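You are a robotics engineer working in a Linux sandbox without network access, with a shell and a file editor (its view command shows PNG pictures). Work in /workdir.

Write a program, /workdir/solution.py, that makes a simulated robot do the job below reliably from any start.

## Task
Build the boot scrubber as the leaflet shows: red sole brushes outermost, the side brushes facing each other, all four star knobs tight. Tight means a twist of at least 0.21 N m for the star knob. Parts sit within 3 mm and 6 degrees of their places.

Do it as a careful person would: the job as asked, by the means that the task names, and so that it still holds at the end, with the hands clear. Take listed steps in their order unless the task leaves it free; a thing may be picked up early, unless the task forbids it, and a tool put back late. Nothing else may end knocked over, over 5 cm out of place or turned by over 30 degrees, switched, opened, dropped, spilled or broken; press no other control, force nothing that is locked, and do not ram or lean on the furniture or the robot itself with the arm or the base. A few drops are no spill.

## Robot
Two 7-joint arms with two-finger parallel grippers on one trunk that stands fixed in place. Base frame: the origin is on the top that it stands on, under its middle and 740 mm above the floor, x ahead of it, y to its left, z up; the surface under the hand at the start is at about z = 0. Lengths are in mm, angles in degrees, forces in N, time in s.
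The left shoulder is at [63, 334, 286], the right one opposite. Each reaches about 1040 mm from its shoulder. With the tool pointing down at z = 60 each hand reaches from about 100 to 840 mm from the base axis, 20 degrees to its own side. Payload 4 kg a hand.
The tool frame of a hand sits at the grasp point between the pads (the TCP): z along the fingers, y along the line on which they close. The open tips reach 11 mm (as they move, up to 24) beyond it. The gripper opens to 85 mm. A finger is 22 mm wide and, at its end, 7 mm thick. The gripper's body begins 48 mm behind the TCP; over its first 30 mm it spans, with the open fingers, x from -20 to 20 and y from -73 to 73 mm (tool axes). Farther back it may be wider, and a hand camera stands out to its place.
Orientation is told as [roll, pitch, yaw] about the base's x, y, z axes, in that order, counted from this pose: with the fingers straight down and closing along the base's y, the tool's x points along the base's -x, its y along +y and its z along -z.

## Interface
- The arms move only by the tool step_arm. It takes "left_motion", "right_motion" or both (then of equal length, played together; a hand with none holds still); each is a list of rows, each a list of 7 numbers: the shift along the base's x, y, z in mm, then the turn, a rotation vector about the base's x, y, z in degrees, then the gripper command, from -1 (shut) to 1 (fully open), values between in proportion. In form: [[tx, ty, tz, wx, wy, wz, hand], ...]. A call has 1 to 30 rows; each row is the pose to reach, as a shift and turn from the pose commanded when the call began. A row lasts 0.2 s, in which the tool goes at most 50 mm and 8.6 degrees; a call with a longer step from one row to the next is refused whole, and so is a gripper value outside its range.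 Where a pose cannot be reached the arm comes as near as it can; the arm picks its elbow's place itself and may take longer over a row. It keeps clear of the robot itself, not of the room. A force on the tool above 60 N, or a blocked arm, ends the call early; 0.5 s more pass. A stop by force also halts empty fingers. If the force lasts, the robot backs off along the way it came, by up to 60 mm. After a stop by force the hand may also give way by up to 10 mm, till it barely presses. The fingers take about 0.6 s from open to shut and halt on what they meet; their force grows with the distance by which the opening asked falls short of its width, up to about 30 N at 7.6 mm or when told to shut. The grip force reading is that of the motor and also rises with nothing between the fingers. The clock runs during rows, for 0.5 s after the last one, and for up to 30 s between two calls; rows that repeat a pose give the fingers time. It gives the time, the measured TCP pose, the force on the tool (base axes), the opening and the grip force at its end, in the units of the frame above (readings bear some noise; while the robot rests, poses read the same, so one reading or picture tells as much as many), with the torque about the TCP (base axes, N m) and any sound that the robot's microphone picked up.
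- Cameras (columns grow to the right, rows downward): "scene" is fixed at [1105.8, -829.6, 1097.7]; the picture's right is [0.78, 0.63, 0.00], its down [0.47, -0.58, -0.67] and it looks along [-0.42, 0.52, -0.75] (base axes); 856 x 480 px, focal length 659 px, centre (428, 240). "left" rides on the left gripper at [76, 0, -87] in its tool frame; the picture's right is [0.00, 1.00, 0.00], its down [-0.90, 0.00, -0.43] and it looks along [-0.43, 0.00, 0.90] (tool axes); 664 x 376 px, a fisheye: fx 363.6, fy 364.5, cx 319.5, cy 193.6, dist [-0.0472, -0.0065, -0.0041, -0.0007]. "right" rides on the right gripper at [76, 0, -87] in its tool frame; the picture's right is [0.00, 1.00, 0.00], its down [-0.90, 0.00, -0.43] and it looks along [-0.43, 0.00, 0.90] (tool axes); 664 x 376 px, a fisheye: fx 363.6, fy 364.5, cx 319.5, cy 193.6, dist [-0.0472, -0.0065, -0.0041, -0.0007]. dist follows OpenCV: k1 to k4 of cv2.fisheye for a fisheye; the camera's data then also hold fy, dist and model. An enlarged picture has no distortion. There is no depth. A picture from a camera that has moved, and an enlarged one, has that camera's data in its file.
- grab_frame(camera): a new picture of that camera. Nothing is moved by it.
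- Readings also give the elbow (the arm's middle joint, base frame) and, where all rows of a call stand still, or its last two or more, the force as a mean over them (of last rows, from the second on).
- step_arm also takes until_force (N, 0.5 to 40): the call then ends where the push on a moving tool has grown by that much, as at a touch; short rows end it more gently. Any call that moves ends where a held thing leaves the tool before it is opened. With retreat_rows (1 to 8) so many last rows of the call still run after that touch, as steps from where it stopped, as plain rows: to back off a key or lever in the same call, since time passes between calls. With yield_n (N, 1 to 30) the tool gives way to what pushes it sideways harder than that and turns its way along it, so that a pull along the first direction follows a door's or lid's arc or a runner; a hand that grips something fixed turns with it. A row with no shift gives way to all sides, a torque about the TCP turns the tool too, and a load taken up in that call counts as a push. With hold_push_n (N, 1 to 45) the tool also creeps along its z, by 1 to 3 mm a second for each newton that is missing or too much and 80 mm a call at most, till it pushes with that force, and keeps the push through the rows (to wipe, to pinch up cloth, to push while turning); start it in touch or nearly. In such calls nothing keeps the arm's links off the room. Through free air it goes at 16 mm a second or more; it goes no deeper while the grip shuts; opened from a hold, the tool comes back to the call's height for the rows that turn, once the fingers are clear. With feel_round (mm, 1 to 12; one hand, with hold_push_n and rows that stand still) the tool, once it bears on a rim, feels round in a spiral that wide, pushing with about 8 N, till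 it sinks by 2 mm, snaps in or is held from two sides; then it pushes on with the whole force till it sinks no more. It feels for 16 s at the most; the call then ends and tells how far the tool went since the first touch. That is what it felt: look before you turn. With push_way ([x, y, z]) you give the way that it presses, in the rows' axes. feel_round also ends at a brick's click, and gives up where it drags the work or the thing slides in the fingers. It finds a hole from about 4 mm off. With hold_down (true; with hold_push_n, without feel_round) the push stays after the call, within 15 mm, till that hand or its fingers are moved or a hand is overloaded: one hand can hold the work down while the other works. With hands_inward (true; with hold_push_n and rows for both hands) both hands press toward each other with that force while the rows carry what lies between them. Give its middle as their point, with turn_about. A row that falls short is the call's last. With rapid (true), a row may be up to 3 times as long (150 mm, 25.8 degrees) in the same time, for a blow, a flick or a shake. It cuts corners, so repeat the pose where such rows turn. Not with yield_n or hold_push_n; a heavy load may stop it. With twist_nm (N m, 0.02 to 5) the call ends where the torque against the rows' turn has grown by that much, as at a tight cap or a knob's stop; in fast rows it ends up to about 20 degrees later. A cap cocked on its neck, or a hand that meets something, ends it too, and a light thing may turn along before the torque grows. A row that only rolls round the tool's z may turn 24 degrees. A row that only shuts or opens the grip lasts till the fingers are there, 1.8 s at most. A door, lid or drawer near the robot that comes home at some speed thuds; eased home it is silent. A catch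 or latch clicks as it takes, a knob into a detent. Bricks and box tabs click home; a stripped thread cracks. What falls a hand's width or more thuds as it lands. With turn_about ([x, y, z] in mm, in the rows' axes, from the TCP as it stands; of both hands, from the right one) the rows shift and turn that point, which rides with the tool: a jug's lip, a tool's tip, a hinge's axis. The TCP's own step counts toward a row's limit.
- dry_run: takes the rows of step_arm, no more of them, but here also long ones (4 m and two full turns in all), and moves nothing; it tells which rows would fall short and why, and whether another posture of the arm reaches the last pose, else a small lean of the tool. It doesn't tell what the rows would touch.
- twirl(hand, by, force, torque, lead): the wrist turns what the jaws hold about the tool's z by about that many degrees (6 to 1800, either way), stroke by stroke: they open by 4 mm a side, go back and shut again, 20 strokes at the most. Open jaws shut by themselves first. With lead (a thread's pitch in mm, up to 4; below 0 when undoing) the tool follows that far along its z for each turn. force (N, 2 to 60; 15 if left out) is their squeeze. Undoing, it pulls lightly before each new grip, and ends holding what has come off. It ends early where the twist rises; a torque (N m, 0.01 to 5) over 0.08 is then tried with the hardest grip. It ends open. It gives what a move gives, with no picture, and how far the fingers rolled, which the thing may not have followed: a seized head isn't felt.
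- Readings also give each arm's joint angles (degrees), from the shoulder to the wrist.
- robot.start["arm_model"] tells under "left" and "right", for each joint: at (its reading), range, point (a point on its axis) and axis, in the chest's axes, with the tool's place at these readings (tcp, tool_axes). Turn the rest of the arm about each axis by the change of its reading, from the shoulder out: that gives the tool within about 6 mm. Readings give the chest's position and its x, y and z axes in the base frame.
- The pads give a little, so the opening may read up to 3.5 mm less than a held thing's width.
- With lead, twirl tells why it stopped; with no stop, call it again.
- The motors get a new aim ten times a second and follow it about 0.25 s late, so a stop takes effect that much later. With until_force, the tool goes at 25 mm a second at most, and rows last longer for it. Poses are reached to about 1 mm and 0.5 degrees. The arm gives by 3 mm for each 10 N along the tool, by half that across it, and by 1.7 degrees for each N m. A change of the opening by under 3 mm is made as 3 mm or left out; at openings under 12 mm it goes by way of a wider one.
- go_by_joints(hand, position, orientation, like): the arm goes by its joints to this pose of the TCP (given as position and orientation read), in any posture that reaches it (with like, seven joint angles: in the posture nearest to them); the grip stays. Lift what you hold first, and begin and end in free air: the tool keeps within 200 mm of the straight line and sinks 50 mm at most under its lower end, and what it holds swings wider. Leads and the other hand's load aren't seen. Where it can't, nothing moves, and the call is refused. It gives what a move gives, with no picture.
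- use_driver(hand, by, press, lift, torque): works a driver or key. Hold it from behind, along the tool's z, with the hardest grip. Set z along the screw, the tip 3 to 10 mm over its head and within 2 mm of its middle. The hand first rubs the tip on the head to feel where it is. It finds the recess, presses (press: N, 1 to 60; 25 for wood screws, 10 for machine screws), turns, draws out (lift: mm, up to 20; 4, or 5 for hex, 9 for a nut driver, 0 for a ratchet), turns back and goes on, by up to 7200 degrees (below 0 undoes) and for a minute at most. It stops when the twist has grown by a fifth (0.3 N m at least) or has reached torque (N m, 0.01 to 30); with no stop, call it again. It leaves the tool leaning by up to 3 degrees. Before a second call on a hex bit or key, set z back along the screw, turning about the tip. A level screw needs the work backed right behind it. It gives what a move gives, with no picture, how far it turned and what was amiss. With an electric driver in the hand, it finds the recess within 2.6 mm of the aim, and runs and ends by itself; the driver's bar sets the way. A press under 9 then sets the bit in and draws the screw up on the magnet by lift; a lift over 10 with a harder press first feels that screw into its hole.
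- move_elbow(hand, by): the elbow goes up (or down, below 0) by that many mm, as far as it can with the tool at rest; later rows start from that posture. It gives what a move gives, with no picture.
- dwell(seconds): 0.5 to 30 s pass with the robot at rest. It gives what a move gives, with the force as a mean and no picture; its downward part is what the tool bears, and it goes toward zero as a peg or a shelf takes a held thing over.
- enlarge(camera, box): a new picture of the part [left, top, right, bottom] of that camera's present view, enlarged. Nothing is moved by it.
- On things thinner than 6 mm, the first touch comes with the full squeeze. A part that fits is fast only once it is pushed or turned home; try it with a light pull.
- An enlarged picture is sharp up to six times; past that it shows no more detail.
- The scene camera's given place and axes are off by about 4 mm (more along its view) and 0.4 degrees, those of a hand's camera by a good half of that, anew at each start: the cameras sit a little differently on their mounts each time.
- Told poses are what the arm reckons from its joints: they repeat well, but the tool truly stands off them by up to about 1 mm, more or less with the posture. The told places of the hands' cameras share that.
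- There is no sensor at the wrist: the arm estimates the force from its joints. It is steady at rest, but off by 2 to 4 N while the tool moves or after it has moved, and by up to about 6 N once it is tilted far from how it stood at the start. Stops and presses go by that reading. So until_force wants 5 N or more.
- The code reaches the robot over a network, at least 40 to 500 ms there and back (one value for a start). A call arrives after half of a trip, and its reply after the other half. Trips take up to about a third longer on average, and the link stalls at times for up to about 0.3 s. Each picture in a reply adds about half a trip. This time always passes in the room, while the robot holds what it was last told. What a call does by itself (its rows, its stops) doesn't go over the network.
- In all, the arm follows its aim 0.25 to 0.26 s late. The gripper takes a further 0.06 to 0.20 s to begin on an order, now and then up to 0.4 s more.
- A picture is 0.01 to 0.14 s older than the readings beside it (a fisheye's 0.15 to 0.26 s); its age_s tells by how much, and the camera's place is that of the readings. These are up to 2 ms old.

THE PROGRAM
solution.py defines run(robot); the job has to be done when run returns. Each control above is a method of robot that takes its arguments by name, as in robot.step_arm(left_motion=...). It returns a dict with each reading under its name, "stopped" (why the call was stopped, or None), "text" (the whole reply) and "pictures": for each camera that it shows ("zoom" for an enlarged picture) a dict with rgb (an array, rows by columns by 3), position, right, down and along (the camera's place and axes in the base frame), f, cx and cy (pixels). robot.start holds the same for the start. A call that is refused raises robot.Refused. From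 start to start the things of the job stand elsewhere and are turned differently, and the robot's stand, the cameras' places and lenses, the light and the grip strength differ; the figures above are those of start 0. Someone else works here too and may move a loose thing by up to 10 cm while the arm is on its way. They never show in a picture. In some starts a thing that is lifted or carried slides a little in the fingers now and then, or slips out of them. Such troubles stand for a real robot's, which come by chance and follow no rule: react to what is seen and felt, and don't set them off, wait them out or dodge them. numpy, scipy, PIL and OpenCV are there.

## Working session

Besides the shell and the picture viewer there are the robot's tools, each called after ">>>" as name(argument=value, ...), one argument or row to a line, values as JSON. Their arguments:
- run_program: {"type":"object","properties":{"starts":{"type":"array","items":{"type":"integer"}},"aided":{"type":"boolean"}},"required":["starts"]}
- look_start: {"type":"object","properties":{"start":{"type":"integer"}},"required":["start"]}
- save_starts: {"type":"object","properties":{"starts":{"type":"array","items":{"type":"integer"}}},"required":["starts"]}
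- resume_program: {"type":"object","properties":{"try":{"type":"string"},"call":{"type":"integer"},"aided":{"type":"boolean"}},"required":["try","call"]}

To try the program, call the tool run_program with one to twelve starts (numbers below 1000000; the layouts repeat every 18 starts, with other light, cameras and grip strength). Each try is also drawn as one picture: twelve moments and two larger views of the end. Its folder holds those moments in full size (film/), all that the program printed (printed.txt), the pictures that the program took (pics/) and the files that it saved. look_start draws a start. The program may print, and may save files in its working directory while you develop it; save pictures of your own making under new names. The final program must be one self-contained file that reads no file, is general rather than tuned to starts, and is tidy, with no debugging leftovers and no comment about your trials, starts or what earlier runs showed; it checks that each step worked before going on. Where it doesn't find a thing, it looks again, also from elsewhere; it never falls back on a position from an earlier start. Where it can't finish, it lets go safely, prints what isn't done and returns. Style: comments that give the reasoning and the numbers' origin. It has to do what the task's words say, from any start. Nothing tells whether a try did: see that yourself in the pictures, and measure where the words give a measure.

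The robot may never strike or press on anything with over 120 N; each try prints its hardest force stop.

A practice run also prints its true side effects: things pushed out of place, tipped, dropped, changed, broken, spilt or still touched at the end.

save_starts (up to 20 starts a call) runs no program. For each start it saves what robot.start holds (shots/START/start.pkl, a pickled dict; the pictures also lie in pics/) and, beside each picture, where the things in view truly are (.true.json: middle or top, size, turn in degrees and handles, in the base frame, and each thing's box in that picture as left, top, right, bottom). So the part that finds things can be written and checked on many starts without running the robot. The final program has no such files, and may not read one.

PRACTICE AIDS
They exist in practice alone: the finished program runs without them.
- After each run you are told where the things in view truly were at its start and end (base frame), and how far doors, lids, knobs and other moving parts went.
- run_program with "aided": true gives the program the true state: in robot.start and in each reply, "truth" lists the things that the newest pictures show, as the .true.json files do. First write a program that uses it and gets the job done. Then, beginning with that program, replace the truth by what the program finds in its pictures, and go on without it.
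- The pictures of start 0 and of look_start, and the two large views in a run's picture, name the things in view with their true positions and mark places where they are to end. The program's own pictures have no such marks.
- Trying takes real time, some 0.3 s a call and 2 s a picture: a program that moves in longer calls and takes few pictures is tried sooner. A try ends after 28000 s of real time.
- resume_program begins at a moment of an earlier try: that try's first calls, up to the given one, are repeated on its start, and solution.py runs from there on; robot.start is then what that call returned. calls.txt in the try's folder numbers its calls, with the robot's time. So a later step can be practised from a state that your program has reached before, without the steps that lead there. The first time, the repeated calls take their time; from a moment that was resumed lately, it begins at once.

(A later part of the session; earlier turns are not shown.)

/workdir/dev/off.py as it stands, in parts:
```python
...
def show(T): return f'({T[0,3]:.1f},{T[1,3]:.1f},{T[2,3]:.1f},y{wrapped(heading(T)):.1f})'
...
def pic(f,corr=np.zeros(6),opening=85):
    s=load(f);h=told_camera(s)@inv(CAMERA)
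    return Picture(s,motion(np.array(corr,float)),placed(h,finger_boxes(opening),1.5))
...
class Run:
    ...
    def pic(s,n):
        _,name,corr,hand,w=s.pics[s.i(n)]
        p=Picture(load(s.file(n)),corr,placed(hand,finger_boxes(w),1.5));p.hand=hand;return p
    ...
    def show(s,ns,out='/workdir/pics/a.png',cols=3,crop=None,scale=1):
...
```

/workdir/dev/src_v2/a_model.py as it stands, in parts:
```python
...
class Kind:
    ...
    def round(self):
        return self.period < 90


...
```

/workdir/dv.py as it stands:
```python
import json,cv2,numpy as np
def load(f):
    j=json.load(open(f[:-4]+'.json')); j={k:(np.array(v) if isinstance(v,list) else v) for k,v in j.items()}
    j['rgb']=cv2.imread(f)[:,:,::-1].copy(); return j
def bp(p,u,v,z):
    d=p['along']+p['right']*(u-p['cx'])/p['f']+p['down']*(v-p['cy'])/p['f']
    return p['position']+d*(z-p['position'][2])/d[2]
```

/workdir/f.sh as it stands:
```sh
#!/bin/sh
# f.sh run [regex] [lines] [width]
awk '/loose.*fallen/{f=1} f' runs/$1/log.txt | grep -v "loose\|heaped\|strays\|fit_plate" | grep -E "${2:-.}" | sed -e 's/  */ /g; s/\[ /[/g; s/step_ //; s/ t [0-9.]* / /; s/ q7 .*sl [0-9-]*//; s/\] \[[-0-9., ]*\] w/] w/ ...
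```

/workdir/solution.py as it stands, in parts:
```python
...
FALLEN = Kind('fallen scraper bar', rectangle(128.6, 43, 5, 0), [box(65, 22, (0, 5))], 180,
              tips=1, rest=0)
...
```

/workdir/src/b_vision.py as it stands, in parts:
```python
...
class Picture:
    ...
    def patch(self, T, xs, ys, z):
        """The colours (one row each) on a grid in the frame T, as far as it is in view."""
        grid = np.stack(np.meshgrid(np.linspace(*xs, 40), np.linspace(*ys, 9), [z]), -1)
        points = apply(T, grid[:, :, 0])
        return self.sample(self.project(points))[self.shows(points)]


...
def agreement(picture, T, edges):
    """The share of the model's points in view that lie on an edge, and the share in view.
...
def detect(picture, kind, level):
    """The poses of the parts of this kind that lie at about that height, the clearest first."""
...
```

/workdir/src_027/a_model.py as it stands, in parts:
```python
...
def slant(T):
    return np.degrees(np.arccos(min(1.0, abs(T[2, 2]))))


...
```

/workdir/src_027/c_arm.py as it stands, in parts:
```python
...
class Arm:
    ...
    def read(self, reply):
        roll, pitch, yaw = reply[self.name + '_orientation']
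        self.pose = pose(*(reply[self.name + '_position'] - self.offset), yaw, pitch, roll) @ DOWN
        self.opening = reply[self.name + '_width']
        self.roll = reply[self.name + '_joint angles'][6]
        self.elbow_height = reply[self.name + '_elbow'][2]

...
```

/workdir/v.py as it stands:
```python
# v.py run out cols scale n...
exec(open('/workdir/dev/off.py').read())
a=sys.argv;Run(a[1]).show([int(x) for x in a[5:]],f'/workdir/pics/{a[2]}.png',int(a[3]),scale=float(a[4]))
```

View /workdir/pics/a.png

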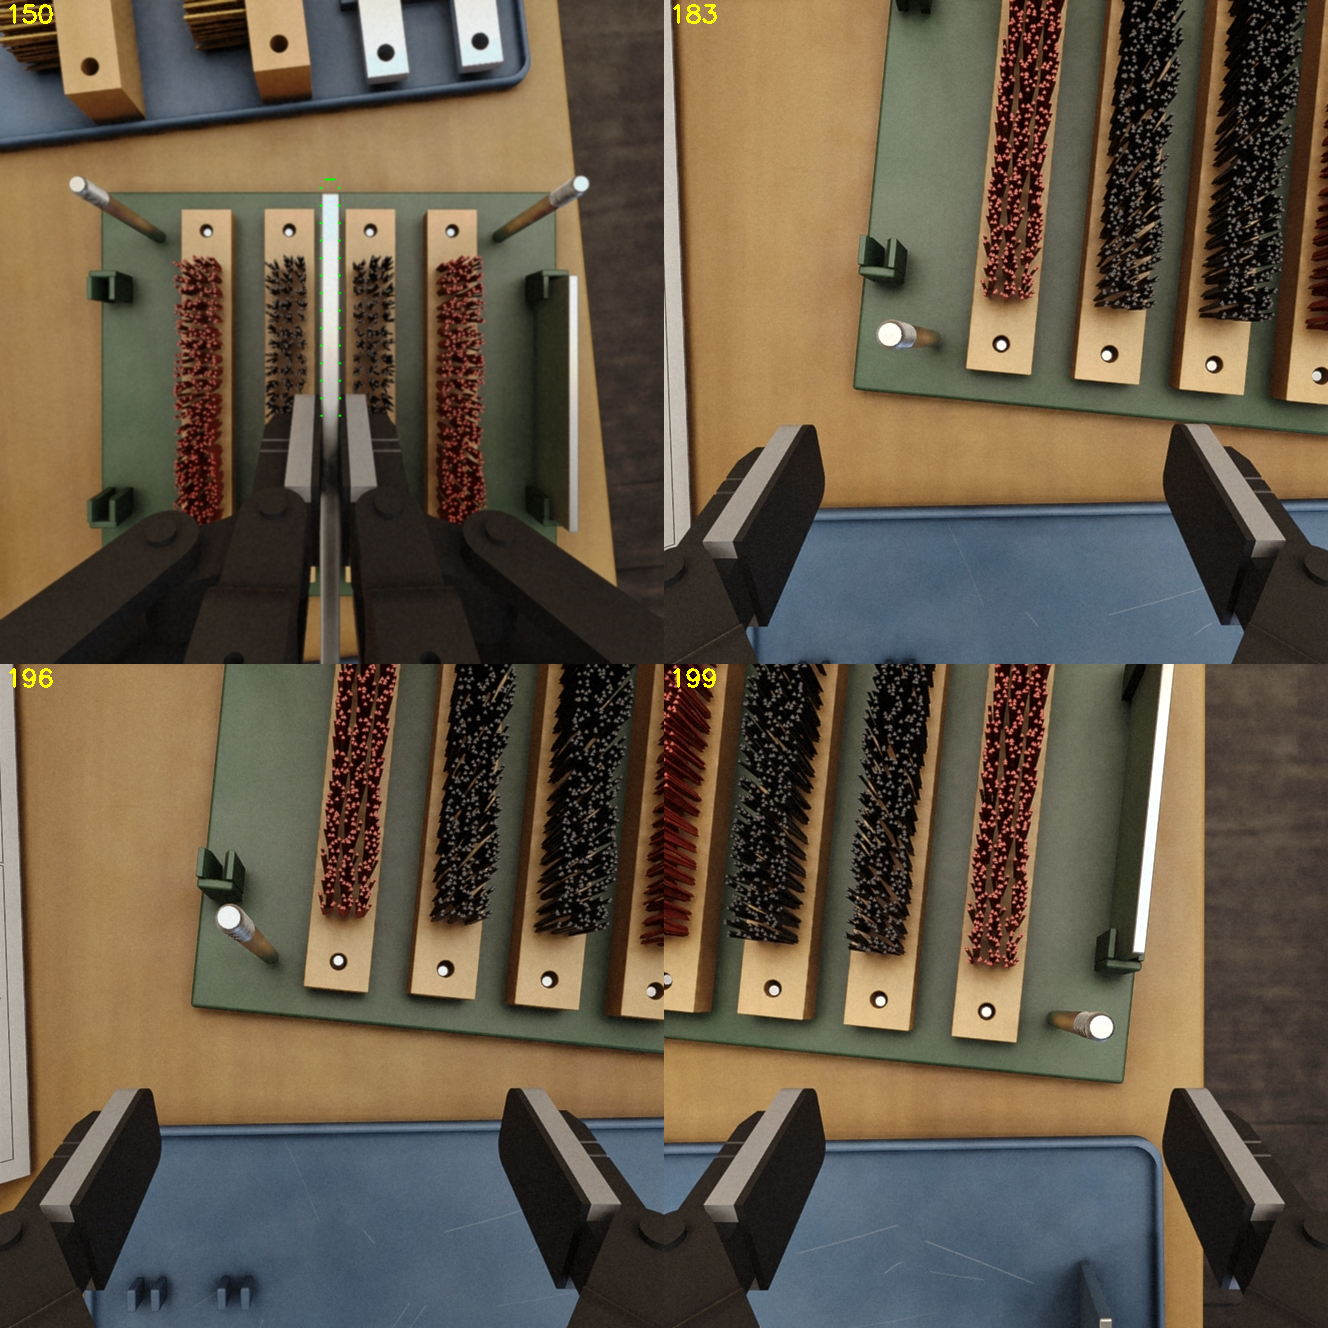

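```bash
cd /workdir && sed -n 430,720p src/d_job.py; cat dev/off.py
```

```text
        arm.rise()

    # ------------------------------------------------------------------------------ a fallen scraper

    def stood_up(self):
        """Stands up a scraper that lies flat, and yields its pose.

        It can be taken only by its edges then, so it has to change hands: the right one lays it
        on the sole bristles, the left one holds it upright, and the right one takes it by its
        faces and stands it on the floor where a brush lay.
        """
        left = self.arms[1]
        ledge = self.plate @ pose(0, 0, BRISTLE_TOP, 90)
        clear = None
        for T in self.measured(FALLEN):
            if apart(T, ledge) < 40:
                # 45 mm off its middle, the left fingers leave 18 mm of room for the right ones.
                yaw = self.yaws(left, FALLEN, T)[0]
                end = pose(*T[:2, 3], BRISTLE_TOP, yaw) @ pose(-45)
                if self.take(FALLEN, T, grasp_of(left, FALLEN, end, yaw, 0)):
                    self.hand_over()
                    yield from self.measured(SCRAPER)
            elif clear is None or apart(T, clear) > 6:
                clear = self.drag_clear(T)
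            elif self.take(FALLEN, T, self.edge_grasp(T)):
                self.set_down(ledge)

    def edge_grasp(self, T):
        """Near the shoulder, only a wide lean keeps the wrist far enough from it."""
        right = self.arms[0]
        for lean in (LEAN, 40, 55):
            grasp = grasp_of(right, FALLEN, T, self.yaws(right, FALLEN, T)[0], lean)
            if right.reaches(grasp.pose, 10):
                return grasp
        raise Trouble('the fallen scraper bar is out of reach')

    def drag_clear(self, T):
        """A tray's rim or clip beside it leaves a finger no room. So the shut tips press on its
        face and draw it 18 mm toward the side that looks plainer. Returns where it should lie."""
        picture = self.look_down(T[:3, 3], 300)
        strips = {side: picture.patch(T, (-60, 60), (23 * side, 55 * side), 0) for side in (1, -1)}
        side = min(strips, key=lambda side: strips[side].std(0).sum() / strips[side].mean())
        tips = replace(self.edge_grasp(T), point=apply(T, [0, -5 * side, FALLEN.top]), width=0)
        arm, way = tips.arm, pose(*T[:2, 1] * 18 * side)
        self.make_way(arm)
        arm.set_opening(0)
        arm.travel(raised(tips.pose, 20), rest=2)
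        if not arm.feel(raised(tips.pose, -10), 2, 8):
            raise Trouble("the fingers didn't find the fallen scraper bar")
        arm.move(way @ arm.aim, stride=2, hold_push_n=8, push_way=[0, 0, -1])
        arm.rise()
        self.seen[FALLEN].insert(0, way @ T)
        return way @ T

    def hand_over(self):
        """Between the arms, and so high that the level left gripper (73 mm each way) clears the
        studs. It rolls by 88 degrees only, since at 90 its pose would have no heading."""
        right, left = self.arms
        middle = pose(520, -60, 215)
        upright = raised(middle, -SCRAPER.top / 2)
        level = self.tool_at(left, middle @ pose(z=-FALLEN.top / 2), FALLEN, self.load.held)
        grasp = grasp_of(right, SCRAPER, upright, 180, LEAN)
        left.travel(level)
        left.go(middle @ pose(roll=-88) @ inv(middle) @ level, rest=2)
        try:
            self.close_on(SCRAPER, upright, grasp)
        except Trouble:
            right.grip(grasp.opening)
            right.go(raised(right.aim, 50), right.home)
            raise
        floor = max(self.vacated, key=lambda T: room([T[:3, 3]], self.obstacles()))
        self.berth = floor
        self.load = Load(right, SCRAPER, floor, inv(right.pose) @ upright, inv(right.pose) @ upright)
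        left.grip(FALLEN.width + 14)
        left.go(pose(y=60) @ left.aim)
        left.park()
        self.set_down(floor)

    # ------------------------------------------------------------------------------ mounting

    def over(self, seat, z, nudge=np.eye(4)):
        """The tool pose that holds the load over its seat, with its underside at z."""
        load = self.load
        place = raised(self.plate @ seat.pose @ nudge, z - seat.pose[2, 3])
        T = self.tool_at(load.arm, place, load.kind, load.held)
        if T is None:
            raise Trouble(f"the {load.kind.name}'s seat is out of reach")
        return T

    def sinks(self, seat, z, nudge, stride, force):
        """Lowers the load to z. A bar with one end on a pin turns in the pads at little force,
        so its higher end has to be down as well."""
        load = self.load
        load.arm.feel(self.over(seat, z, nudge), stride, force)
        if load.kind is not SLEEVE:  # a stud that comes through a sleeve hides its top
            self.watch()
        T = inv(self.plate) @ load.pose
        return T[2, 3] + load.kind.high[0] * abs(T[2, 0]) < z + 3

    def bites(self, seat, nudge):
        """Starts the knob's thread under a light push, and tries it with a light pull."""
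        arm = self.load.arm
        arm.feel(self.over(seat, seat.entry - 7, nudge), 2, 8)
        arm.press(8, 150, 15)
        height = arm.pose[2, 3]
        arm.move(raised(arm.aim, 11), stride=1.5, until_force=20)
        return arm.pose[2, 3] < height + 2.5

    def mount(self, seat):
        load = self.load
        arm, kind = load.arm, load.kind
        like = self.over(seat, seat.pose[2, 3])
        behind = 30 * pose(yaw=heading(like))[:3, 0]
        if kind.round:  # from the inner side, the stud's top stands out against the plate's rim
            point = apply(self.plate, [seat.pose[0, 3], seat.pose[1, 3] / 2, STUD_TOP]) + behind
        else:  # the far studs show on both sides of the load
            point = self.plate[:3, 3] - behind
        picture = self.look_at(arm, point, 200 if kind.round else 300, like)
        self.watch(picture)
        if not self.measure_plate(picture.behind(placed(load.pose, kind.boxes, 1.0))):
            raise Trouble("the plate isn't where it was")
        arm.travel(self.over(seat, seat.entry + 18), rest=2)
        picture = arm.look()
        self.watch(picture)
        if kind is SCRAPER:  # its slots leave only 1 mm, so the plate is measured again from here
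            self.measure_plate(picture.behind(placed(load.pose, kind.boxes, 1.0)))
        # A scraper that meets a slot's wall tilts unseen in the pads, so it gets one try a grasp.
        for nudge in islice(self.nudges, 1 if kind is SCRAPER else 7):
            arm.go(self.over(seat, seat.entry + 3, nudge), stride=4, rest=2, until_force=15)
            if kind is KNOB:
                is_in = self.bites(seat, nudge)
            else:
                is_in = self.sinks(seat, seat.entry - 7, nudge, 2, 8) \
                    and self.sinks(seat, seat.pose[2, 3] + seat.release, nudge, 4, 12)
            if is_in:
                return self.let_go()
            ends = load.kind.high[0] * abs(load.pose[2, 0])
            arm.go(raised(arm.aim, max(10, seat.entry + 5 + ends - load.pose[2, 3])), stride=4, rest=0)
        raise Trouble(f"the {kind.name} doesn't go in")

    def see_knob(self, seat):
        """The arm for a knob, and the knob's pose (None if it isn't on its stud). Seen aslant,
        its height shows as a shift off the stud."""
        place = self.plate @ seat.pose
        arm = self.arms_by_distance(place[:3, 3])[0]
        arm.set_opening(FULL_OPEN)
        guesses = [raised(T, z) for z in (0, 4, 8) for T in turns_of(KNOB, place)]
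        for aside in (0, -60, 60):
            upright = tool(0, 0, 0, 180 + arm.bearing(place) + aside * arm.side)
            picture = self.look_at(arm, apply(place, [0, 0, KNOB.top]), 150, upright)
            T, quality = best_fit(picture, guesses, KNOB.edges, (0.3, 0.3, 5, 0.01, 0.01, 3))
            if quality > 0.4 and looks_like(picture, KNOB, T):
                return arm, T
        return arm, None

    def twirl(self, arm, T, by, torque):
        """Turns the knob that stands at T. Returns the twist at which that ended, or 0."""
        grasp = grasp_of(arm, KNOB, T, 180 + arm.bearing(T), 0)
        arm.set_opening(grasp.opening)
        arm.go(raised(grasp.pose, 22), rest=2)
        if arm.feel(grasp.pose, 5, 10):
            raise Trouble('the fingers met something on the way to the star knob')
        why = arm.call('twirl', hand=arm.name, by=by, force=20, torque=torque,
                       lead=PITCH if by > 0 else -PITCH)['stopped'] or ''
        arm.rise()
        if 'nothing' in why or arm.opening < KNOB.width:
            raise Trouble("the fingers didn't find the star knob")
        slip = re.search(r'slip, at about ([\d.]+) N m', why)
        return float(slip[1]) if slip else torque if 'torque asked for' in why else 0.0

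    def tighten(self, seat):
        """The twist is only estimated from the joints. So a knob counts as tight once it is down
        on the brush, two twirls in a row have ended at the twist, and the last left its lobes
        where they were."""
        place = self.plate @ seat.pose
        sights, stops = [], 0
        for _ in range(12):  # a twirl gives about 900 degrees; 7 mm of thread take 2000
            arm, T = self.see_knob(seat)
            if T is None:
                raise Trouble("the star knob isn't to be seen on its stud")
            sights.append(T)
            gap, descent = T[2, 3] - place[2, 3], sights[0][2, 3] - T[2, 3]
            grip_at = raised(place, max(0.0, gap))
            if stops < 2 or abs(wrapped(heading(T) - heading(sights[-2]), KNOB.period)) > 5:
                stops = stops + 1 if self.twirl(arm, grip_at, 1800, TWIST) > 0.8 * TWIST else 0
            elif gap < 3.5 or descent > 4:  # half of the thread's 7 mm
                return
            else:  # stuck high up, it is cross-threaded and has to go back a little
                self.twirl(arm, grip_at, -150, 2 * TWIST)
                stops = 0
        raise Trouble("the star knob doesn't get tight")

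    def sits(self, seat):
        """Whether the part is seen in its seat, from above or else aslant. Its pins, slots or
        studs hold it to 1 mm, and off them it stands 10 mm high; the limit lies between."""
        kind, place = seat.kind, self.plate @ seat.pose
        if kind is KNOB:
            return self.see_knob(seat)[1] is not None
        spread = (3, 3, 1 if kind.round else 5, 0.01, 0.01, 3)  # a small outline tells no height
        for lean in (LEAN, 10):
            picture = self.look_down(apply(place, [0, 0, kind.top]), 150 if kind.round else 230, lean)
            picture = picture.behind(placed(self.plate, STUD_BOXES, 1.0))
            T, quality = best_fit(picture, around(place), kind.edges, spread)
            if quality > 0.5 and np.abs(steps_of(inv(place) @ T)[:3]).max() < 4.5:
                return True
        return False

    # ------------------------------------------------------------------------------ the whole

    def free_hands(self):
        """A part still held goes to its berth, to be taken afresh, and both hands come up."""
        if self.load is not None:
            load = self.load
            load.arm.move(rest=3)  # fingers that lost their part take that long to shut
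            if load.arm.opening > 2.5 and load.arm.command < -0.99:
                if load.pose[2, 3] < STUD_TOP:
                    load.arm.lift()
                load.arm.rise(stride=10)
                berths = [T for T in self.berths(load.kind, load.origin)
                          if self.tool_at(load.arm, T, load.kind, load.held) is not None]
                self.set_down(berths[0] if berths else load.origin)
            self.load = None
        for arm in self.arms:
            if arm.aim[2, 3] < CARRY - 5:
                arm.grip(arm.opening + 5)
                arm.rise()

    def install(self, seat):
        self.berth, self.nudges = None, cycle(NUDGES)
        for again in range(10):
            try:
                if again:  # whatever went wrong may have moved things
                    self.free_hands()
                    self.seen.clear()
                    picture = self.look_at_plate(self.plate[:3, 3])
                    if not self.measure_plate(picture):
                        self.find_plate()
                    self.seen[seat.kind] = self.strays(picture, seat.kind)
                if not (again and self.sits(seat)):
                    self.fetch(seat)
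                    self.mount(seat)
                    if seat.kind is not KNOB and not self.sits(seat):
                        raise Trouble(f"the {seat.kind.name} isn't seen in its seat")
                if seat.kind is KNOB:
                    self.tighten(seat)
                return
            except Trouble as trouble:
                print(f'Part {len(self.done) + 1} of {len(SEATS)}: {trouble}.')
        raise Trouble(f"the {seat.kind.name} couldn't be fitted")

    def prepare(self):
        for arm in self.arms:
            arm.unfold()
        for _ in range(3):
            self.find_plate()
            if all(self.calibrate(arm) for arm in self.arms):
                return
        raise Trouble("the views of the plate don't agree")

    def build(self):
        self.prepare()
        for seat in SEATS:
            self.install(seat)
            self.done.append(seat)

    def leave(self):
        self.free_hands()
        for arm in self.arms:
            arm.park()


def succeeds(step):
    try:
        step()
    except Trouble as trouble:
        print(f'Stopped: {trouble}.')
        return False
    return True


def run(robot):
    job = Job(robot)
    built = succeeds(job.build)
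    if not succeeds(job.leave):  # a hand that was held back has let go by now
        succeeds(job.leave)
    missing = ', '.join(seat.kind.name for seat in SEATS if seat not in job.done)
    print('The boot scrubber is built.' if built else f'Not done: {missing}.')
import sys,glob,time,json,pickle;sys.path.insert(0,'/workdir')
from dv import load
exec(open('/workdir/src/a_model.py').read()+open('/workdir/src/b_vision.py').read())
np.set_printoptions(precision=2,suppress=True,linewidth=170)
def show(T): return f'({T[0,3]:.1f},{T[1,3]:.1f},{T[2,3]:.1f},y{wrapped(heading(T)):.1f})'
def overlay(p,items,name):
    im=np.ascontiguousarray(p.image.clip(0,255).astype(np.uint8)[:,:,::-1])
    for T,e in items:
        P=apply(T,e[:,:3])
        for uv in p.project(P)[p.shows(P)]: cv2.circle(im,(int(uv[0]*16),int(uv[1]*16)),10,(0,255,0),-1,cv2.LINE_AA,4)
    cv2.imwrite(name,im)
CORR={'3R':[1.69,1.28,2.71,-.05,.18,-.13],'3L':[-1.5,.67,.85,0,-.1,-.11],'0R':[3.01,-1.64,1.09,-.08,-.35,.04],'0L':[.3,0,-.42,-.23,.45,.17],'6R':[-.78,.57,-1.53,.03,.12,-.39],'6L':[-3.13,.53,6.8,0,.17,-.16]}
def pic(f,corr=np.zeros(6),opening=85):
    s=load(f);h=told_camera(s)@inv(CAMERA)
    return Picture(s,motion(np.array(corr,float)),placed(h,finger_boxes(opening),1.5))
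import os
class Run:
    def __init__(s,name):
        s.d=glob.glob(f'/workdir/runs/{name}')[0];s.pics,s.held=pickle.load(open(s.d+'/dbg.pkl','rb'))[:2]
        s.files=sorted(glob.glob(s.d+'/pics/*zoom.png'),key=lambda f:int(os.path.basename(f).split('_')[0]))
        s.files=s.files[len(s.files)-len(s.pics):]
    def i(s,n): return [p[0] for p in s.pics].index(n)
    def file(s,n): return s.files[s.i(n)]
    def pic(s,n):
        _,name,corr,hand,w=s.pics[s.i(n)]
        p=Picture(load(s.file(n)),corr,placed(hand,finger_boxes(w),1.5));p.hand=hand;return p
    def part(s,n):
        h=[h for h in s.held if h[0]==n][0];return {k.name:k for k in (RED,BLACK,SCRAPER,CLAMP,SLEEVE,SIDE,KNOB)}[h[1]],s.pics[s.i(n)][3]@h[2],h[3]
    def show(s,ns,out='/workdir/pics/a.png',cols=3,crop=None,scale=1):
        ims=[]
        for n in ns:
            try:
                k,T,P=s.part(n);overlay(s.pic(n),[(T,k.edges)],'/tmp/o.png');im=cv2.imread('/tmp/o.png')
            except IndexError: im=cv2.imread(s.file(n))
            if crop: im=im[crop[1]:crop[3],crop[0]:crop[2]]
            im=cv2.resize(im,None,fx=scale,fy=scale,interpolation=cv2.INTER_CUBIC if scale>1 else cv2.INTER_AREA);cv2.putText(im,str(n),(5,22),0,.8,(0,255,255),2);ims.append(im)
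        while len(ims)%cols: ims.append(0*ims[0])
        cv2.imwrite(out,np.vstack([np.hstack(ims[j:j+cols]) for j in range(0,len(ims),cols)]))
```

```bash
cd /workdir && ./f.sh 031_start115 "inspect|drag|edge_grasp" 20 220; python3 - <<'E'
exec(open('/workdir/dev/off.py').read())
r=Run('031_start115');print([p[0] for p in r.pics])
E
ls runs | sed 's/_start.*//' | sort | uniq -c | tail -8; df -h /workdir | tail -1; nproc
```

```text
 inspect [F <575.4 -116.3 11.2 r-2.1 p-2.1 y175.5>] -> None pic74 
 inspect [F <295.6 -299.8 0.6 r0.3 p-0.2 y88.9>] -> <293.9 -300.4 -0.0 r-0.0 p0.0 y88.8> pic77 
 edge_grasp [<293.9 -300.4 -0.0 r-0.0 p0.0 y88.8>] -> G(r [293.9 -300.4 1.5] y269 l40 w44/58) pic80 
 drag_clear [<293.9 -300.4 -0.0 r-0.0 p0.0 y88.8>] -> <275.9 -300.0 -0.0 r-0.0 p0.0 y88.8> pic80 
 inspect [F <275.9 -300.0 -0.0 r-0.0 p0.0 y88.8>] -> <276.8 -300.2 -0.0 r-0.0 p0.0 y90.1> pic89 
 edge_grasp [<276.8 -300.2 -0.0 r-0.0 p0.0 y90.1>] -> G(r [276.8 -300.2 1.5] y270 l40 w44/58) pic89 
 inspect [F <515.5 -10.3 47.0 r0.0 p0.0 y84.3>] -> <517.0 -8.6 47.0 r-0.3 p0.4 y84.6> pic105 
 inspect [scraper bar <622.0 -290.0 5.0 r0.0 p0.0 y91.0>] -> <621.3 -289.3 5.0 r-0.0 p0.0 y91.4> pic140 
 inspect [F <448.7 -120.8 44.5 r-4.2 p1.0 y173.8>] -> None pic180 
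 inspect [F <434.9 -96.0 -1.9 r1.3 p-0.6 y174.7>] -> <435.9 -100.0 0.4 r-1.4 p-2.4 y174.0> pic183 
 edge_grasp [<435.9 -100.0 0.4 r-1.4 p-2.4 y174.0>] -> G(r [435.9 -100. 1.9] y354 l26 w44/58) pic186 
 drag_clear [<435.9 -100.0 0.4 r-1.4 p-2.4 y174.0>] -> <434.0 -117.9 0.4 r-1.4 p-2.4 y174.0> pic186 
 inspect [F <434.0 -117.9 0.4 r-1.4 p-2.4 y174.0>] -> None pic196 
 inspect [F <578.1 -108.4 -2.3 r-3.7 p3.6 y172.4>] -> <578.7 -115.0 -4.6 r0.6 p-1.9 y174.1> pic199 
 !! edge_grasp the F is out of reach
[71, 74, 77, 80, 89, 92, 95, 105, 112, 115, 123, 140, 143, 146, 150, 160, 167, 170, 177, 180, 183, 186, 196, 199, 202]
     12 024
     12 025
      1 026
     12 027
      2 028
     12 029
      1 030
      1 031
/dev/vda        252G  4.4G   77G   6% /
2
```

```bash
cd /workdir && python3 v.py 031_start115 a 3 0.66 71 77 80 89 105 112
```

```text
(no output)
```

View /workdir/pics/a.png

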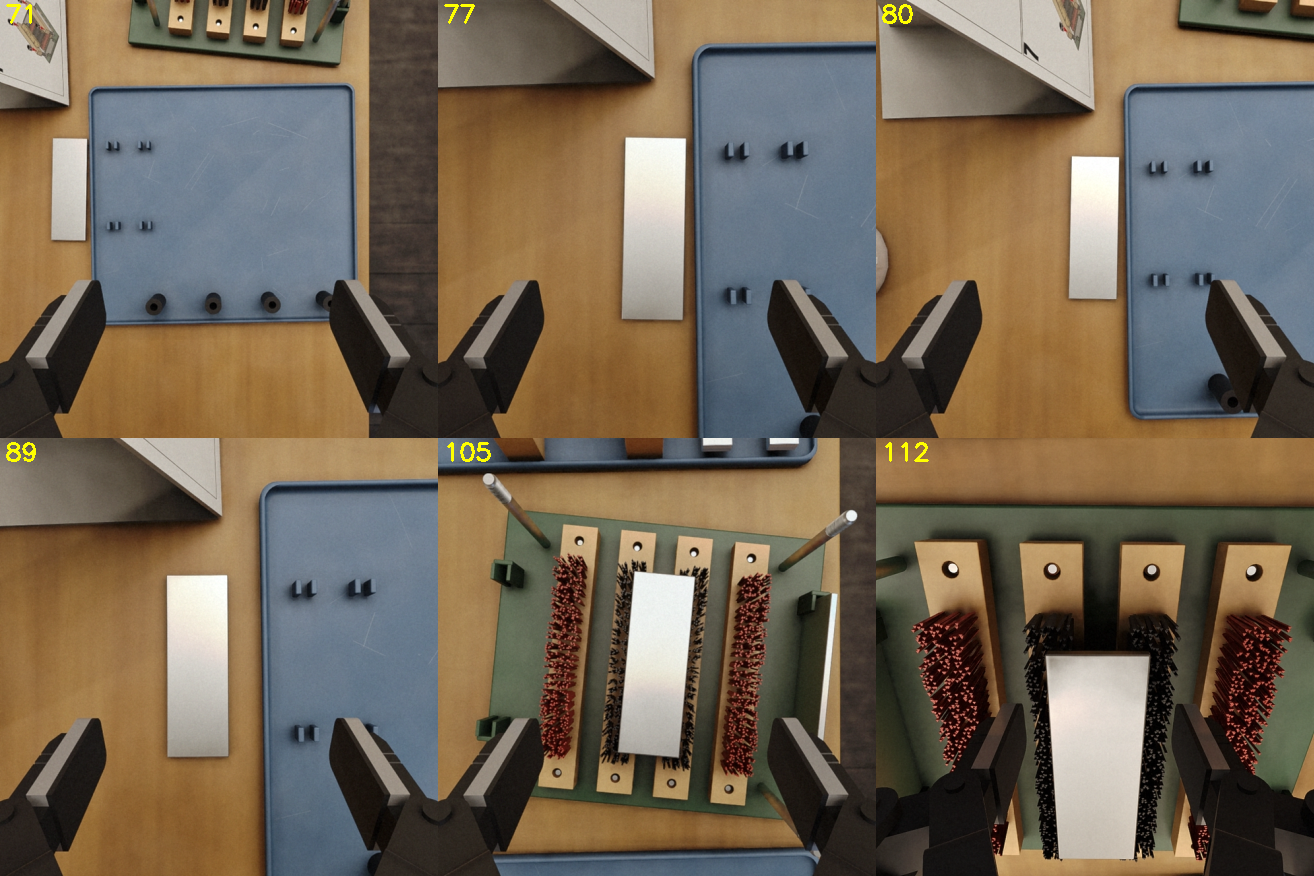

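```bash
cd /workdir && for d in runs/0[12]*_start*; do f=$d/printed.txt; [ -f $f ] || continue; s=$(grep -o "the [a-z ]* has slipped" $f | sort | uniq -c | tr -s ' ' | tr '\n' ';'); e=$(grep -E "^(Not done|The boot)" $f | cut -c1-40); [ -n "$s" -o "${e#Not}" != "$e" ] && echo "$(basename $d) $s $e"; done; ls runs | sed 's/_start.*//' | sort | uniq -c | awk '{printf "%s:%s ",$2,$1}'
```

```text
012_start7  1 the black sole brush has slipped; 
015_start10  Not done: star knob, star knob
015_start17  Not done: star knob, star knob
016_start18  Not done: star knob
016_start20  Not done: scraper bar, scraper bar, clam
016_start21  Not done: clamp bar, clamp bar, spacer s
016_start23  Not done: star knob
016_start25  Not done: star knob
016_start27  Not done: star knob
016_start31  Not done: star knob
016_start35  1 the red sole brush has slipped; Not done: star knob
019_start53  Not done: star knob, star knob, star kno
022_start53  Not done: red sole brush, black sole bru
025_start86  Not done: black sole brush, black sole b
028_start107  1 the black sole brush has slipped; 
029_start115  Not done: scraper bar, clamp bar, clamp 
002:1 003:1 004:3 005:1 006:3 007:4 008:1 009:1 010:1 011:1 012:8 013:6 014:12 015:2 016:8 017:1 018:10 019:10 020:1 021:1 022:1 023:1 024:12 025:12 026:1 027:12 028:2 029:12 030:1 031:1 
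```

```bash
cd /workdir && cat src/c_arm.py; cat dev/debug.py | head -80; cat dev/_resume.py | cut -c1-200; ls dev
```

```text
# ---------------------------------------------------------------------------------- moving

class Arm:
    """One arm with its gripper and its camera."""

    def __init__(self, robot, name):
        self.robot, self.name = robot, name
        self.side = 1 if name == 'left' else -1
        self.shoulder = np.array([60.0, 330.0 * self.side, 286.0])
        self.home = tool(420, 470 * self.side, 300, 180)
        # The position readings stand up to 1.5 mm off the places told with the pictures. All is
        # reckoned as the pictures have it, so that offset is taken off the readings.
        self.offset = np.subtract(robot.start[name + '_position'],
                                  (told_camera(robot.start['pictures'][name]) @ inv(CAMERA))[:3, 3])
        self.read(robot.start)
        self.aim = self.pose  # the commanded pose, from which a call's rows count
        self.correction = np.eye(4)  # from the camera's told pose to its true one
        self.command = 1.0

    def read(self, reply):
        roll, pitch, yaw = reply[self.name + '_orientation']
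        self.pose = pose(*(reply[self.name + '_position'] - self.offset), yaw, pitch, roll) @ DOWN
        self.opening = reply[self.name + '_width']
        self.roll = reply[self.name + '_joint angles'][6]
        self.elbow_height = reply[self.name + '_elbow'][2]

    def call(self, control, aim=None, **arguments):
        """Runs a control that moves the arm and that should leave it commanded to aim."""
        try:
            reply = getattr(self.robot, control)(**arguments)
        except self.robot.Refused as refusal:
            raise Trouble(f'{control} was refused: {refusal}')
        self.read(reply)
        # No reading tells the commanded pose. The tool ends some 0.3 mm off it by chance, so a
        # small difference is believed only in part; a larger one is the arm giving to a push.
        if aim is None or reply['stopped']:
            self.aim = self.pose
        else:
            off = steps_of(inv(aim) @ self.pose)
            self.aim = aim @ motion(0.3 * off * (np.abs(off).max() < 2.5))
        return reply

    def bearing(self, T):
        """The direction from the shoulder to T."""
        return np.degrees(np.arctan2(*(T[1::-1, 3] - self.shoulder[1::-1])))

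    def stretch(self, T):
        """The distance from the shoulder to the wrist."""
        return np.linalg.norm(apply(T, WRIST) - self.shoulder)

    def slope(self, T):
        """How steeply the upper arm rises with the tool at T and the elbow at its highest."""
        stretch = self.stretch(T)
        bend = (UPPER_ARM ** 2 + stretch ** 2 - FOREARM ** 2) / (2 * UPPER_ARM * stretch)
        rise = (apply(T, WRIST) - self.shoulder)[2] / stretch
        return np.degrees(np.arcsin(rise) + np.arccos(np.clip(bend, -1, 1)))

    def reaches(self, T, spare=0.0):
        """The links and the elbow's range bound the stretch; the last joint's range of 175
        degrees either way bounds the heading. The way there comes from above. Toward the middle
        the upper arm (55 mm in radius) passes over the leaflet, whose top is only 30 mm under
        the shoulder and may stand 100 mm from it; that takes a slope of 17 degrees."""
        stretches = self.stretch(T), self.stretch(raised(T, CARRY - T[2, 3]))
        return 265 + spare < min(stretches) and max(stretches) < 724 - spare \
            and abs(heading(T) - 180 - self.bearing(T)) < 160 - spare \
            and (self.side * self.bearing(T) > -20 or self.slope(T) > 19 + spare / 2)

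    def within_reach(self, T):
        """T, shifted on its level toward or away from the shoulder as far as needed."""
        way = pose(yaw=self.bearing(T))[:2, 0]
        for _ in range(100):
            if 290 < self.stretch(T) < 710:
                break
            T = pose(*way * (5 if self.stretch(T) < 500 else -5)) @ T
        return T

    def unfold(self):
        """Swings the hand from its start, next to the last joint's limit, to mid range."""
        self.move(pose(450, 380 * self.side, 380) @ pose(*-self.pose[:3, 3]) @ self.pose)
        elbow_up = [-20.0, 40.0, 0.0, 85.0, 0.0, 50.0, 20.0]
        self.call('go_by_joints', self.home, hand=self.name, position=self.home[:3, 3].tolist(),
                  orientation=[0, 0, 180], like=elbow_up)

    def follow(self, start, poses, **options):
        rows = [[*(T[:3, 3] - start[:3, 3]), *steps_of(T @ inv(start))[3:], self.command] for T in poses]
        options[self.name + '_motion'] = np.round(rows, 3).tolist()
        return self.call('step_arm', poses[-1], **options)['stopped']

    def path(self, *goals, stride=40.0):
        """The commanded pose and, from it, one pose a row straight to each goal in turn."""
        # Large turns keep away from heading 0, where the last joint's range ends. After turning
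        # a knob the hand may stand past it; that joint's angle (mirrored for the arms) tells.
        rough = 180 + self.bearing(self.aim) - self.side * self.roll
        path, now = [self.aim], rough + wrapped(heading(self.aim) - rough)
        for goal in goals:
            turn = heading(goal) - now
            turn = wrapped(turn) if abs(wrapped(turn)) < 30 else turn
            path += between(path[-1], goal, turn, stride)
            now += turn
        return path

    def move(self, *goals, stride=40.0, rest=1, **options):
        """Goes straight to each goal in turn. Returns why it was stopped, or None."""
        path = self.path(*goals, stride=stride)
        path += path[-1:] * rest
        for first in range(0, len(path) - 1, 21):  # 21 rows turn by less than half a turn
            stopped = self.follow(path[first], path[first + 1:first + 22], **options)
            if stopped:
                return stopped
        return None

    def go(self, *goals, **options):
        """A move through free air, which has to arrive. After a contact the commanded pose may
        lie some millimetres off the tool's; that shows at the move's end and is then made good."""
        for path in (goals, goals[-1:]):
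            stopped = self.move(*path, **options)
            short = np.linalg.norm(self.pose[:3, 3] - goals[-1][:3, 3])
            if stopped or short < 2:
                break
            self.aim = self.pose
        if stopped or short > 4:
            raise Trouble(f'the {self.name} hand ended {short:.0f} mm short ({stopped})')

    def feel(self, goal, stride, force):
        """Goes straight down or up. Returns whether a touch stopped it or holds it back."""
        if self.move(goal, stride=stride, until_force=force):
            self.aim = raised(goal, self.pose[2, 3] - goal[2, 3])
        return abs(self.pose[2, 3] - goal[2, 3]) > 3

    def lift(self):
        """Lifts by feel. The parts weigh under 3 N, so what resists is fast and is let go."""
        stopped = self.move(raised(self.aim, 20), stride=5, rest=0, until_force=15)
        if stopped:
            self.grip(self.opening + 8)
            raise Trouble(f'the {self.name} hand could not lift ({stopped})')

    def rise(self, stride=20.0):
        self.go(raised(self.aim, max(10.0, CARRY - self.aim[2, 3])), stride=stride, rest=0)

    def travel(self, goal, height=CARRY, **options):
        """Up, across and down. With the TCP at CARRY, a held part's underside clears the studs.
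        The elbow sinks as the hand turns, so it is lifted after each quarter turn (11 rows)."""
        way = self.path(*(raised(T, max(0.0, height - T[2, 3])) for T in (self.aim, goal)))
        for first in range(1, len(way), 11):
            self.go(*way[first:first + 11], rest=0)
            self.lift_elbow()
        self.go(goal, **options)

    def lift_elbow(self):
        """Keeps the upper arm off the leaflet. At a slope of 45 degrees it is far from it."""
        sine = min(np.sin(np.radians(self.slope(self.pose))) - 0.05, np.sin(np.radians(45)))
        if self.elbow_height < self.shoulder[2] + UPPER_ARM * sine:
            self.call('move_elbow', self.aim, hand=self.name, by=400)  # as far as it goes

    def park(self):
        if np.linalg.norm(self.pose[:3, 3] - self.home[:3, 3]) > 10:
            self.travel(self.home, rest=0)

    def set_opening(self, opening):
        """Sets the opening that the next move asks for."""
        self.command = float(np.clip(2 * opening / FULL_OPEN - 1, -1, 1))

    def grip(self, opening):
        self.set_opening(opening)
        self.move(rest=2)

    def press(self, force, turn, rows):
        """Pushes along the fingers while it turns clockwise, as seen from above."""
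        steps = [[0, 0, 0, 0, 0, -turn * (k + 1) / rows, self.command] for k in range(rows)]
        return self.call('step_arm', hold_push_n=force, **{self.name + '_motion': steps})

    def aimed_at(self, point, distance, like):
        """The tool pose, turned as like, whose camera has the point straight ahead."""
        camera = like @ CAMERA
        return self.within_reach(pose(*(point - apply(camera, [0, 0, distance]))) @ like)

    def look(self):
        """The middle of the fisheye's view, 67 degrees square, without distortion."""
        shot = self.robot.enlarge(camera=self.name, box=[132, 0, 508, 376])['pictures']['zoom']
        told = told_camera(shot) @ inv(CAMERA)
        self.offset += 0.2 * (self.pose - told)[:3, 3].clip(-1, 1)  # a mean, as readings are noisy
        self.pose = told
        return Picture(shot, self.correction, placed(self.pose, finger_boxes(self.opening), 1.5))


def between(start, goal, turn, stride):
    """Poses on the straight way, at most stride and 8 degrees apart, with that turn about the
    vertical."""
    shift = goal[:3, 3] - start[:3, 3]
    rest = steps_of(inv(pose(yaw=turn) @ start) @ goal) * [0, 0, 0, 1, 1, 1]
    count = int(np.ceil(max(np.linalg.norm(shift) / stride, (abs(turn) + np.linalg.norm(rest)) / 8) - 0.001))
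    poses = [pose(yaw=turn * k / count) @ start @ motion(rest * k / count) for k in range(1, count + 1)]
    for k, T in enumerate(poses, 1):
        T[:3, 3] = start[:3, 3] + shift * k / count
    return poses


# ======== development only ========
import time as _time, traceback as _tb, pickle as _pk, inspect as _in_
np.set_printoptions(precision=2, suppress=True, linewidth=200)
_N = [0]; _CLOCK = [0]; _PICS = []; _HELD = []; _J = []; _STATES = {}; _ALL = []
def _log(*a):
    with open('log.txt', 'a') as f: print(*a, file=f)
def _s(v):
    if isinstance(v, np.ndarray) and v.shape == (4, 4):
        e = Rotation.from_matrix(v[:3, :3] if v[2, 2] > 0 else v[:3, :3] @ DOWN[:3, :3]).as_euler('xyz', degrees=True)
        return '<%.1f %.1f %.1f r%.1f p%.1f y%.1f>' % (*v[:3, 3], *e)
    if isinstance(v, (Arm, Kind)): return v.name
    if isinstance(v, Seat): return f'{v.kind.name}#{SEATS.index(v)}'
    if isinstance(v, Grasp): return f'G({v.arm.name[0]} {v.point.round(1)} y{v.yaw:.0f} l{v.lean:.0f} w{v.width:.0f}/{v.opening:.0f})'
    if isinstance(v, Picture): return 'pic%s' % getattr(v, 'n', '')
    if isinstance(v, (list, tuple)): return '[' + ' '.join(_s(x) for x in v) + ']'
    if isinstance(v, float): return '%.2f' % v
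    if isinstance(v, np.ndarray) and v.size > 12: return '..'
    if callable(v): return '-'
    return str(v)
class _Robot:
    def __init__(s, r): s._r = r; s.start = r.start; s.Refused = r.Refused
    def __getattr__(s, name):
        f = getattr(s._r, name)
        def g(**k):
            try: r = f(**k)
            except s.Refused as e: _log('      REFUSED', name, e); raise
            _N[0] += 1
            if 'clock' in r: _CLOCK[0] = r['clock']
            return r
        return g
_call = Arm.call
def _c(self, control, aim=None, **k):
    r = _call(self, control, aim, **k)
    g = lambda n: r[self.name + '_' + n]
    extra = [l for l in r['text'].split('\n') if l and not l.startswith(('left_', 'right_', 'chest', 'clock', 'left joints', 'right joints'))]
    err = ''
    if aim is not None: d = steps_of(inv(aim) @ self.pose); err = 'err %s' % (aim[:3, :3] @ d[:3]).round(1)
    _log('     ', _N[0], control[:5], self.name[0], 't', r['clock'], _s(self.pose), err, 'F', g('ft_force'), g('torque'), 'w', g('width'), 'q7', int(g('joint angles')[6]), 'el', g('elbow'), 'sl %d' % self.slope(self.pose),
         {a: b for a, b in k.items() if 'motion' not in a and a != 'hand'} or '', extra or '')
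    return r
Arm.call = _c
_look = Arm.look
def _l(self):
    p = _look(self); p.n = _N[0]; _PICS.append((p.n, self.name, self.correction, self.pose, self.opening)); _LAST[:] = [p]; return p
_LAST = []
Arm.look = _l
_BF = []
_bf = best_fit
def best_fit(*a):
    _BF[:] = _bf(*a); return tuple(_BF)
_watch = Job.watch
def _w(self, *a, **k):
    load = self.load
    try: return _watch(self, *a, **k)
    except Trouble as e: _log('  !! watch', e); raise
    finally:
        p = _LAST[0]; T = load.pose
        _log('   HELD', load.kind.name, _s(p), 'slide', steps_of(inv(load.first) @ load.held).round(1), 'on plate', _s(inv(self.plate) @ T), 'q', np.round(agreement(p, T, load.kind.edges), 2), 'w', load.arm.opening)
        _HELD.append((p.n, load.kind.name, load.held, self.plate))
Job.watch = _w
def _state(j):
    return dict(plate=j.plate, corr=[a.correction for a in j.arms], offset=[a.offset.copy() for a in j.arms], command=[a.command for a in j.arms],
                seen={k.name: v[:] for k, v in j.seen.items()}, done=len(j.done), vacated=j.vacated[:])
def _wrap(name):
    f = getattr(Job, name)
    def w(self, *a, **k):
        if name == 'install': _STATES[_N[0]] = _state(self)
        if name in ('fetch', 'mount', 'calibrate', 'install', 'set_down', 'pull_clear'): _log('>>', name, _s(a), 'call', _N[0])
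        try: r = f(self, *a, **k)
        except Trouble as e:
            if not hasattr(e, 'told'): e.told = 1; _log('  !!', name, e)
            raise
        if name == 'fit_plate': a = a[:1]
        if name == 'sinks': a = (a[1], steps_of(a[2])[[0, 1, 5]])
        if name not in ('fetch', 'mount', 'install', 'free_hands', 'set_down', 'pull_clear') and not (name == 'loose' and not r):
            _log('  ', name, _s(a), '->', _s(r), 'pic%s' % _LAST[0].n if _LAST else '', 'plate ' + _s(self.plate) if 'plate' in name and self.plate is not None and name != 'fit_plate' else '', 'corr %s' % steps_of(a[0].correction) if name == 'calibrate' else '', '', _s([steps_of(inv(self.plate @ a[0].pose) @ _BF[0]), _BF[1]]) if name in ('sits', 'see_knob') else '')
        return r
    setattr(Job, name, w)

import base64 as _b
_ST=_pk.loads(_b.b64decode(b'gASVmwUAAAAAAAB9lCiMBXBsYXRllIwWbnVtcHkuX2NvcmUubXVsdGlhcnJheZSMDF9yZWNvbnN0cnVjdJSTlIwFbnVtcHmUjAduZGFycmF5lJOUSwCFlEMBYpSHlFKUKEsBSwRLBIaUaAWMBWR0eXBllJOUjAJmOJSJiIeUUpQ
_N[0]=63
def _build(self):
    self.plate=_ST['plate']; self.done=list(SEATS[:_ST['done']]); self.vacated=_ST.get('vacated',[])
    for a,c,m in zip(self.arms,_ST['corr'],_ST['command']): a.correction,a.command=c,m
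    for a,o in zip(self.arms,_ST['offset']): a.offset=o
    self.arms[0].call('dwell',seconds=1); self.arms[1].call('dwell',seconds=0.5)
    self.seen.update({s.kind:_ST['seen'].get(s.kind.name,[]) for s in SEATS})
    self.finish() if hasattr(self,'finish') else [(self.install(s),self.done.append(s)) for s in SEATS[len(self.done):]]
Job.build=_build
_ainit=Arm.__init__
def _ai(self,robot,name):
    robot.start.setdefault('pictures',{})
    if name not in robot.start['pictures']: robot.start['pictures'][name]=robot.grab_frame(camera=name)['pictures'][name]
    _ainit(self,robot,name)
Arm.__init__=_ai
_resume.py
ba.py
debug.py
el.py
ends.py
exp1.py
exp2.py
kn.py
lib0.py
mkresume.py
ms.py
off.py
src_v2
stop6.py
sub.py
t1.py
t10.py
t11.py
t12.py
t13.py
t14.py
t15.py
t16.py
t17.py
t18.py
t19.py
t2.py
t20.py
t21.py
t22.py
t23.py
t24.py
t25.py
t26.py
t27.py
t28.py
t29.py
t3.py
t30.py
t31.py
t32.py
t33.py
t4.py
t5.py
t6.py
t7.py
t8.py
t9.py
x_drop.py
x_elbow.py
x_fall.py
x_fall2.py
x_knob.py
x_stray.py
```

```bash
cd /workdir && cat > dev/t34.py <<'E'
exec(open('/workdir/dev/off.py').read())
import sys
_ll=looks_like
def stats(p,T):
    f=p.patch(T,(-58,58),(-17,17),5)
    if len(f)<20: return None
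    m=np.median(f,0)+1
    return len(f),m.round(0),round(float(np.percentile(f[:,1],2)/m[1]),2),round(float(m[0]/m[2]),2)
for name in sys.argv[1:]:
    r=Run(name);t=time.time();n_=0
    for n,_,_,hand,w in r.pics:
        if w<80 : continue
        p=r.pic(n);n_+=1
        for lev in (0,20,47):
            for T in detect(p,FALLEN,lev):
                print(name,n,lev,show(T),'sl%.0f'%slant(T),np.round(agreement(p,T,FALLEN.edges),2),stats(p,T),flush=True)
    print(name,n_,time.time()-t)
E
timeout 560 python3 dev/t34.py 031_start115
```

```text
031_start115 71 0 (295.6,-299.8,0.6,y88.9) sl0 [1. 1.] (360, array([208., 204., 197.], dtype=float32), 0.9, 1.05)
031_start115 71 20 (299.9,-302.3,9.7,y88.8) sl2 [0.99 1.  ] (360, array([208., 204., 196.], dtype=float32), 0.89, 1.06)
031_start115 77 0 (293.9,-300.2,-0.3,y88.8) sl1 [1. 1.] (360, array([214., 208., 202.], dtype=float32), 0.72, 1.06)
031_start115 77 20 (293.9,-300.2,-0.3,y88.8) sl1 [1. 1.] (360, array([214., 208., 202.], dtype=float32), 0.72, 1.06)
031_start115 80 0 (294.1,-299.9,-0.2,y88.8) sl1 [1. 1.] (360, array([229., 222., 216.], dtype=float32), 0.81, 1.06)
031_start115 80 20 (294.1,-299.9,-0.2,y88.8) sl0 [1. 1.] (360, array([229., 222., 216.], dtype=float32), 0.81, 1.06)
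031_start115 89 0 (276.8,-300.1,-0.3,y90.1) sl1 [1. 1.] (360, array([215., 211., 204.], dtype=float32), 0.72, 1.05)
031_start115 89 20 (276.8,-300.1,-0.3,y90.1) sl1 [1. 1.] (360, array([215., 211., 204.], dtype=float32), 0.72, 1.05)
031_start115 105 0 (501.1,92.6,-1.3,y174.8) sl1 [0.85 1.  ] (360, array([149., 124., 102.], dtype=float32), 0.26, 1.45)
031_start115 105 0 (550.6,88.0,-2.1,y174.4) sl0 [0.74 1.  ] (360, array([145., 127., 106.], dtype=float32), 0.25, 1.37)
031_start115 105 0 (452.4,98.0,-3.0,y174.3) sl0 [0.74 1.  ] (360, array([105., 111.,  89.], dtype=float32), 0.35, 1.18)
031_start115 105 0 (599.4,83.8,-3.7,y174.6) sl1 [0.73 1.  ] (360, array([121., 126., 107.], dtype=float32), 0.33, 1.13)
031_start115 105 20 (517.0,-8.6,47.0,y84.6) sl1 [1. 1.] (360, array([235., 234., 223.], dtype=float32), 0.72, 1.06)
031_start115 105 47 (517.0,-8.6,47.0,y84.6) sl1 [1. 1.] (360, array([235., 234., 223.], dtype=float32), 0.72, 1.06)
031_start115 160 47 (468.9,79.8,47.8,y173.5) sl4 [0.73 1.  ] (360, array([112., 119.,  97.], dtype=float32), 0.36, 1.15)
031_start115 160 47 (580.3,70.1,44.1,y174.5) sl1 [0.72 1.  ] (360, array([124., 129., 110.], dtype=float32), 0.3, 1.13)
031_start115 177 0 (436.7,-71.8,-2.5,y174.2) sl1 [0.77 0.6 ] (283, array([114., 116.,  94.], dtype=float32), 0.35, 1.21)
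031_start115 177 47 (448.4,-124.3,52.8,y172.9) sl9 [0.77 0.92] (360, array([110., 113.,  93.], dtype=float32), 0.26, 1.19)
031_start115 183 0 (436.1,-99.6,5.7,y174.9) sl7 [0.71 1.  ] (360, array([106., 114.,  91.], dtype=float32), 0.46, 1.16)
031_start115 17 16.935598611831665
```

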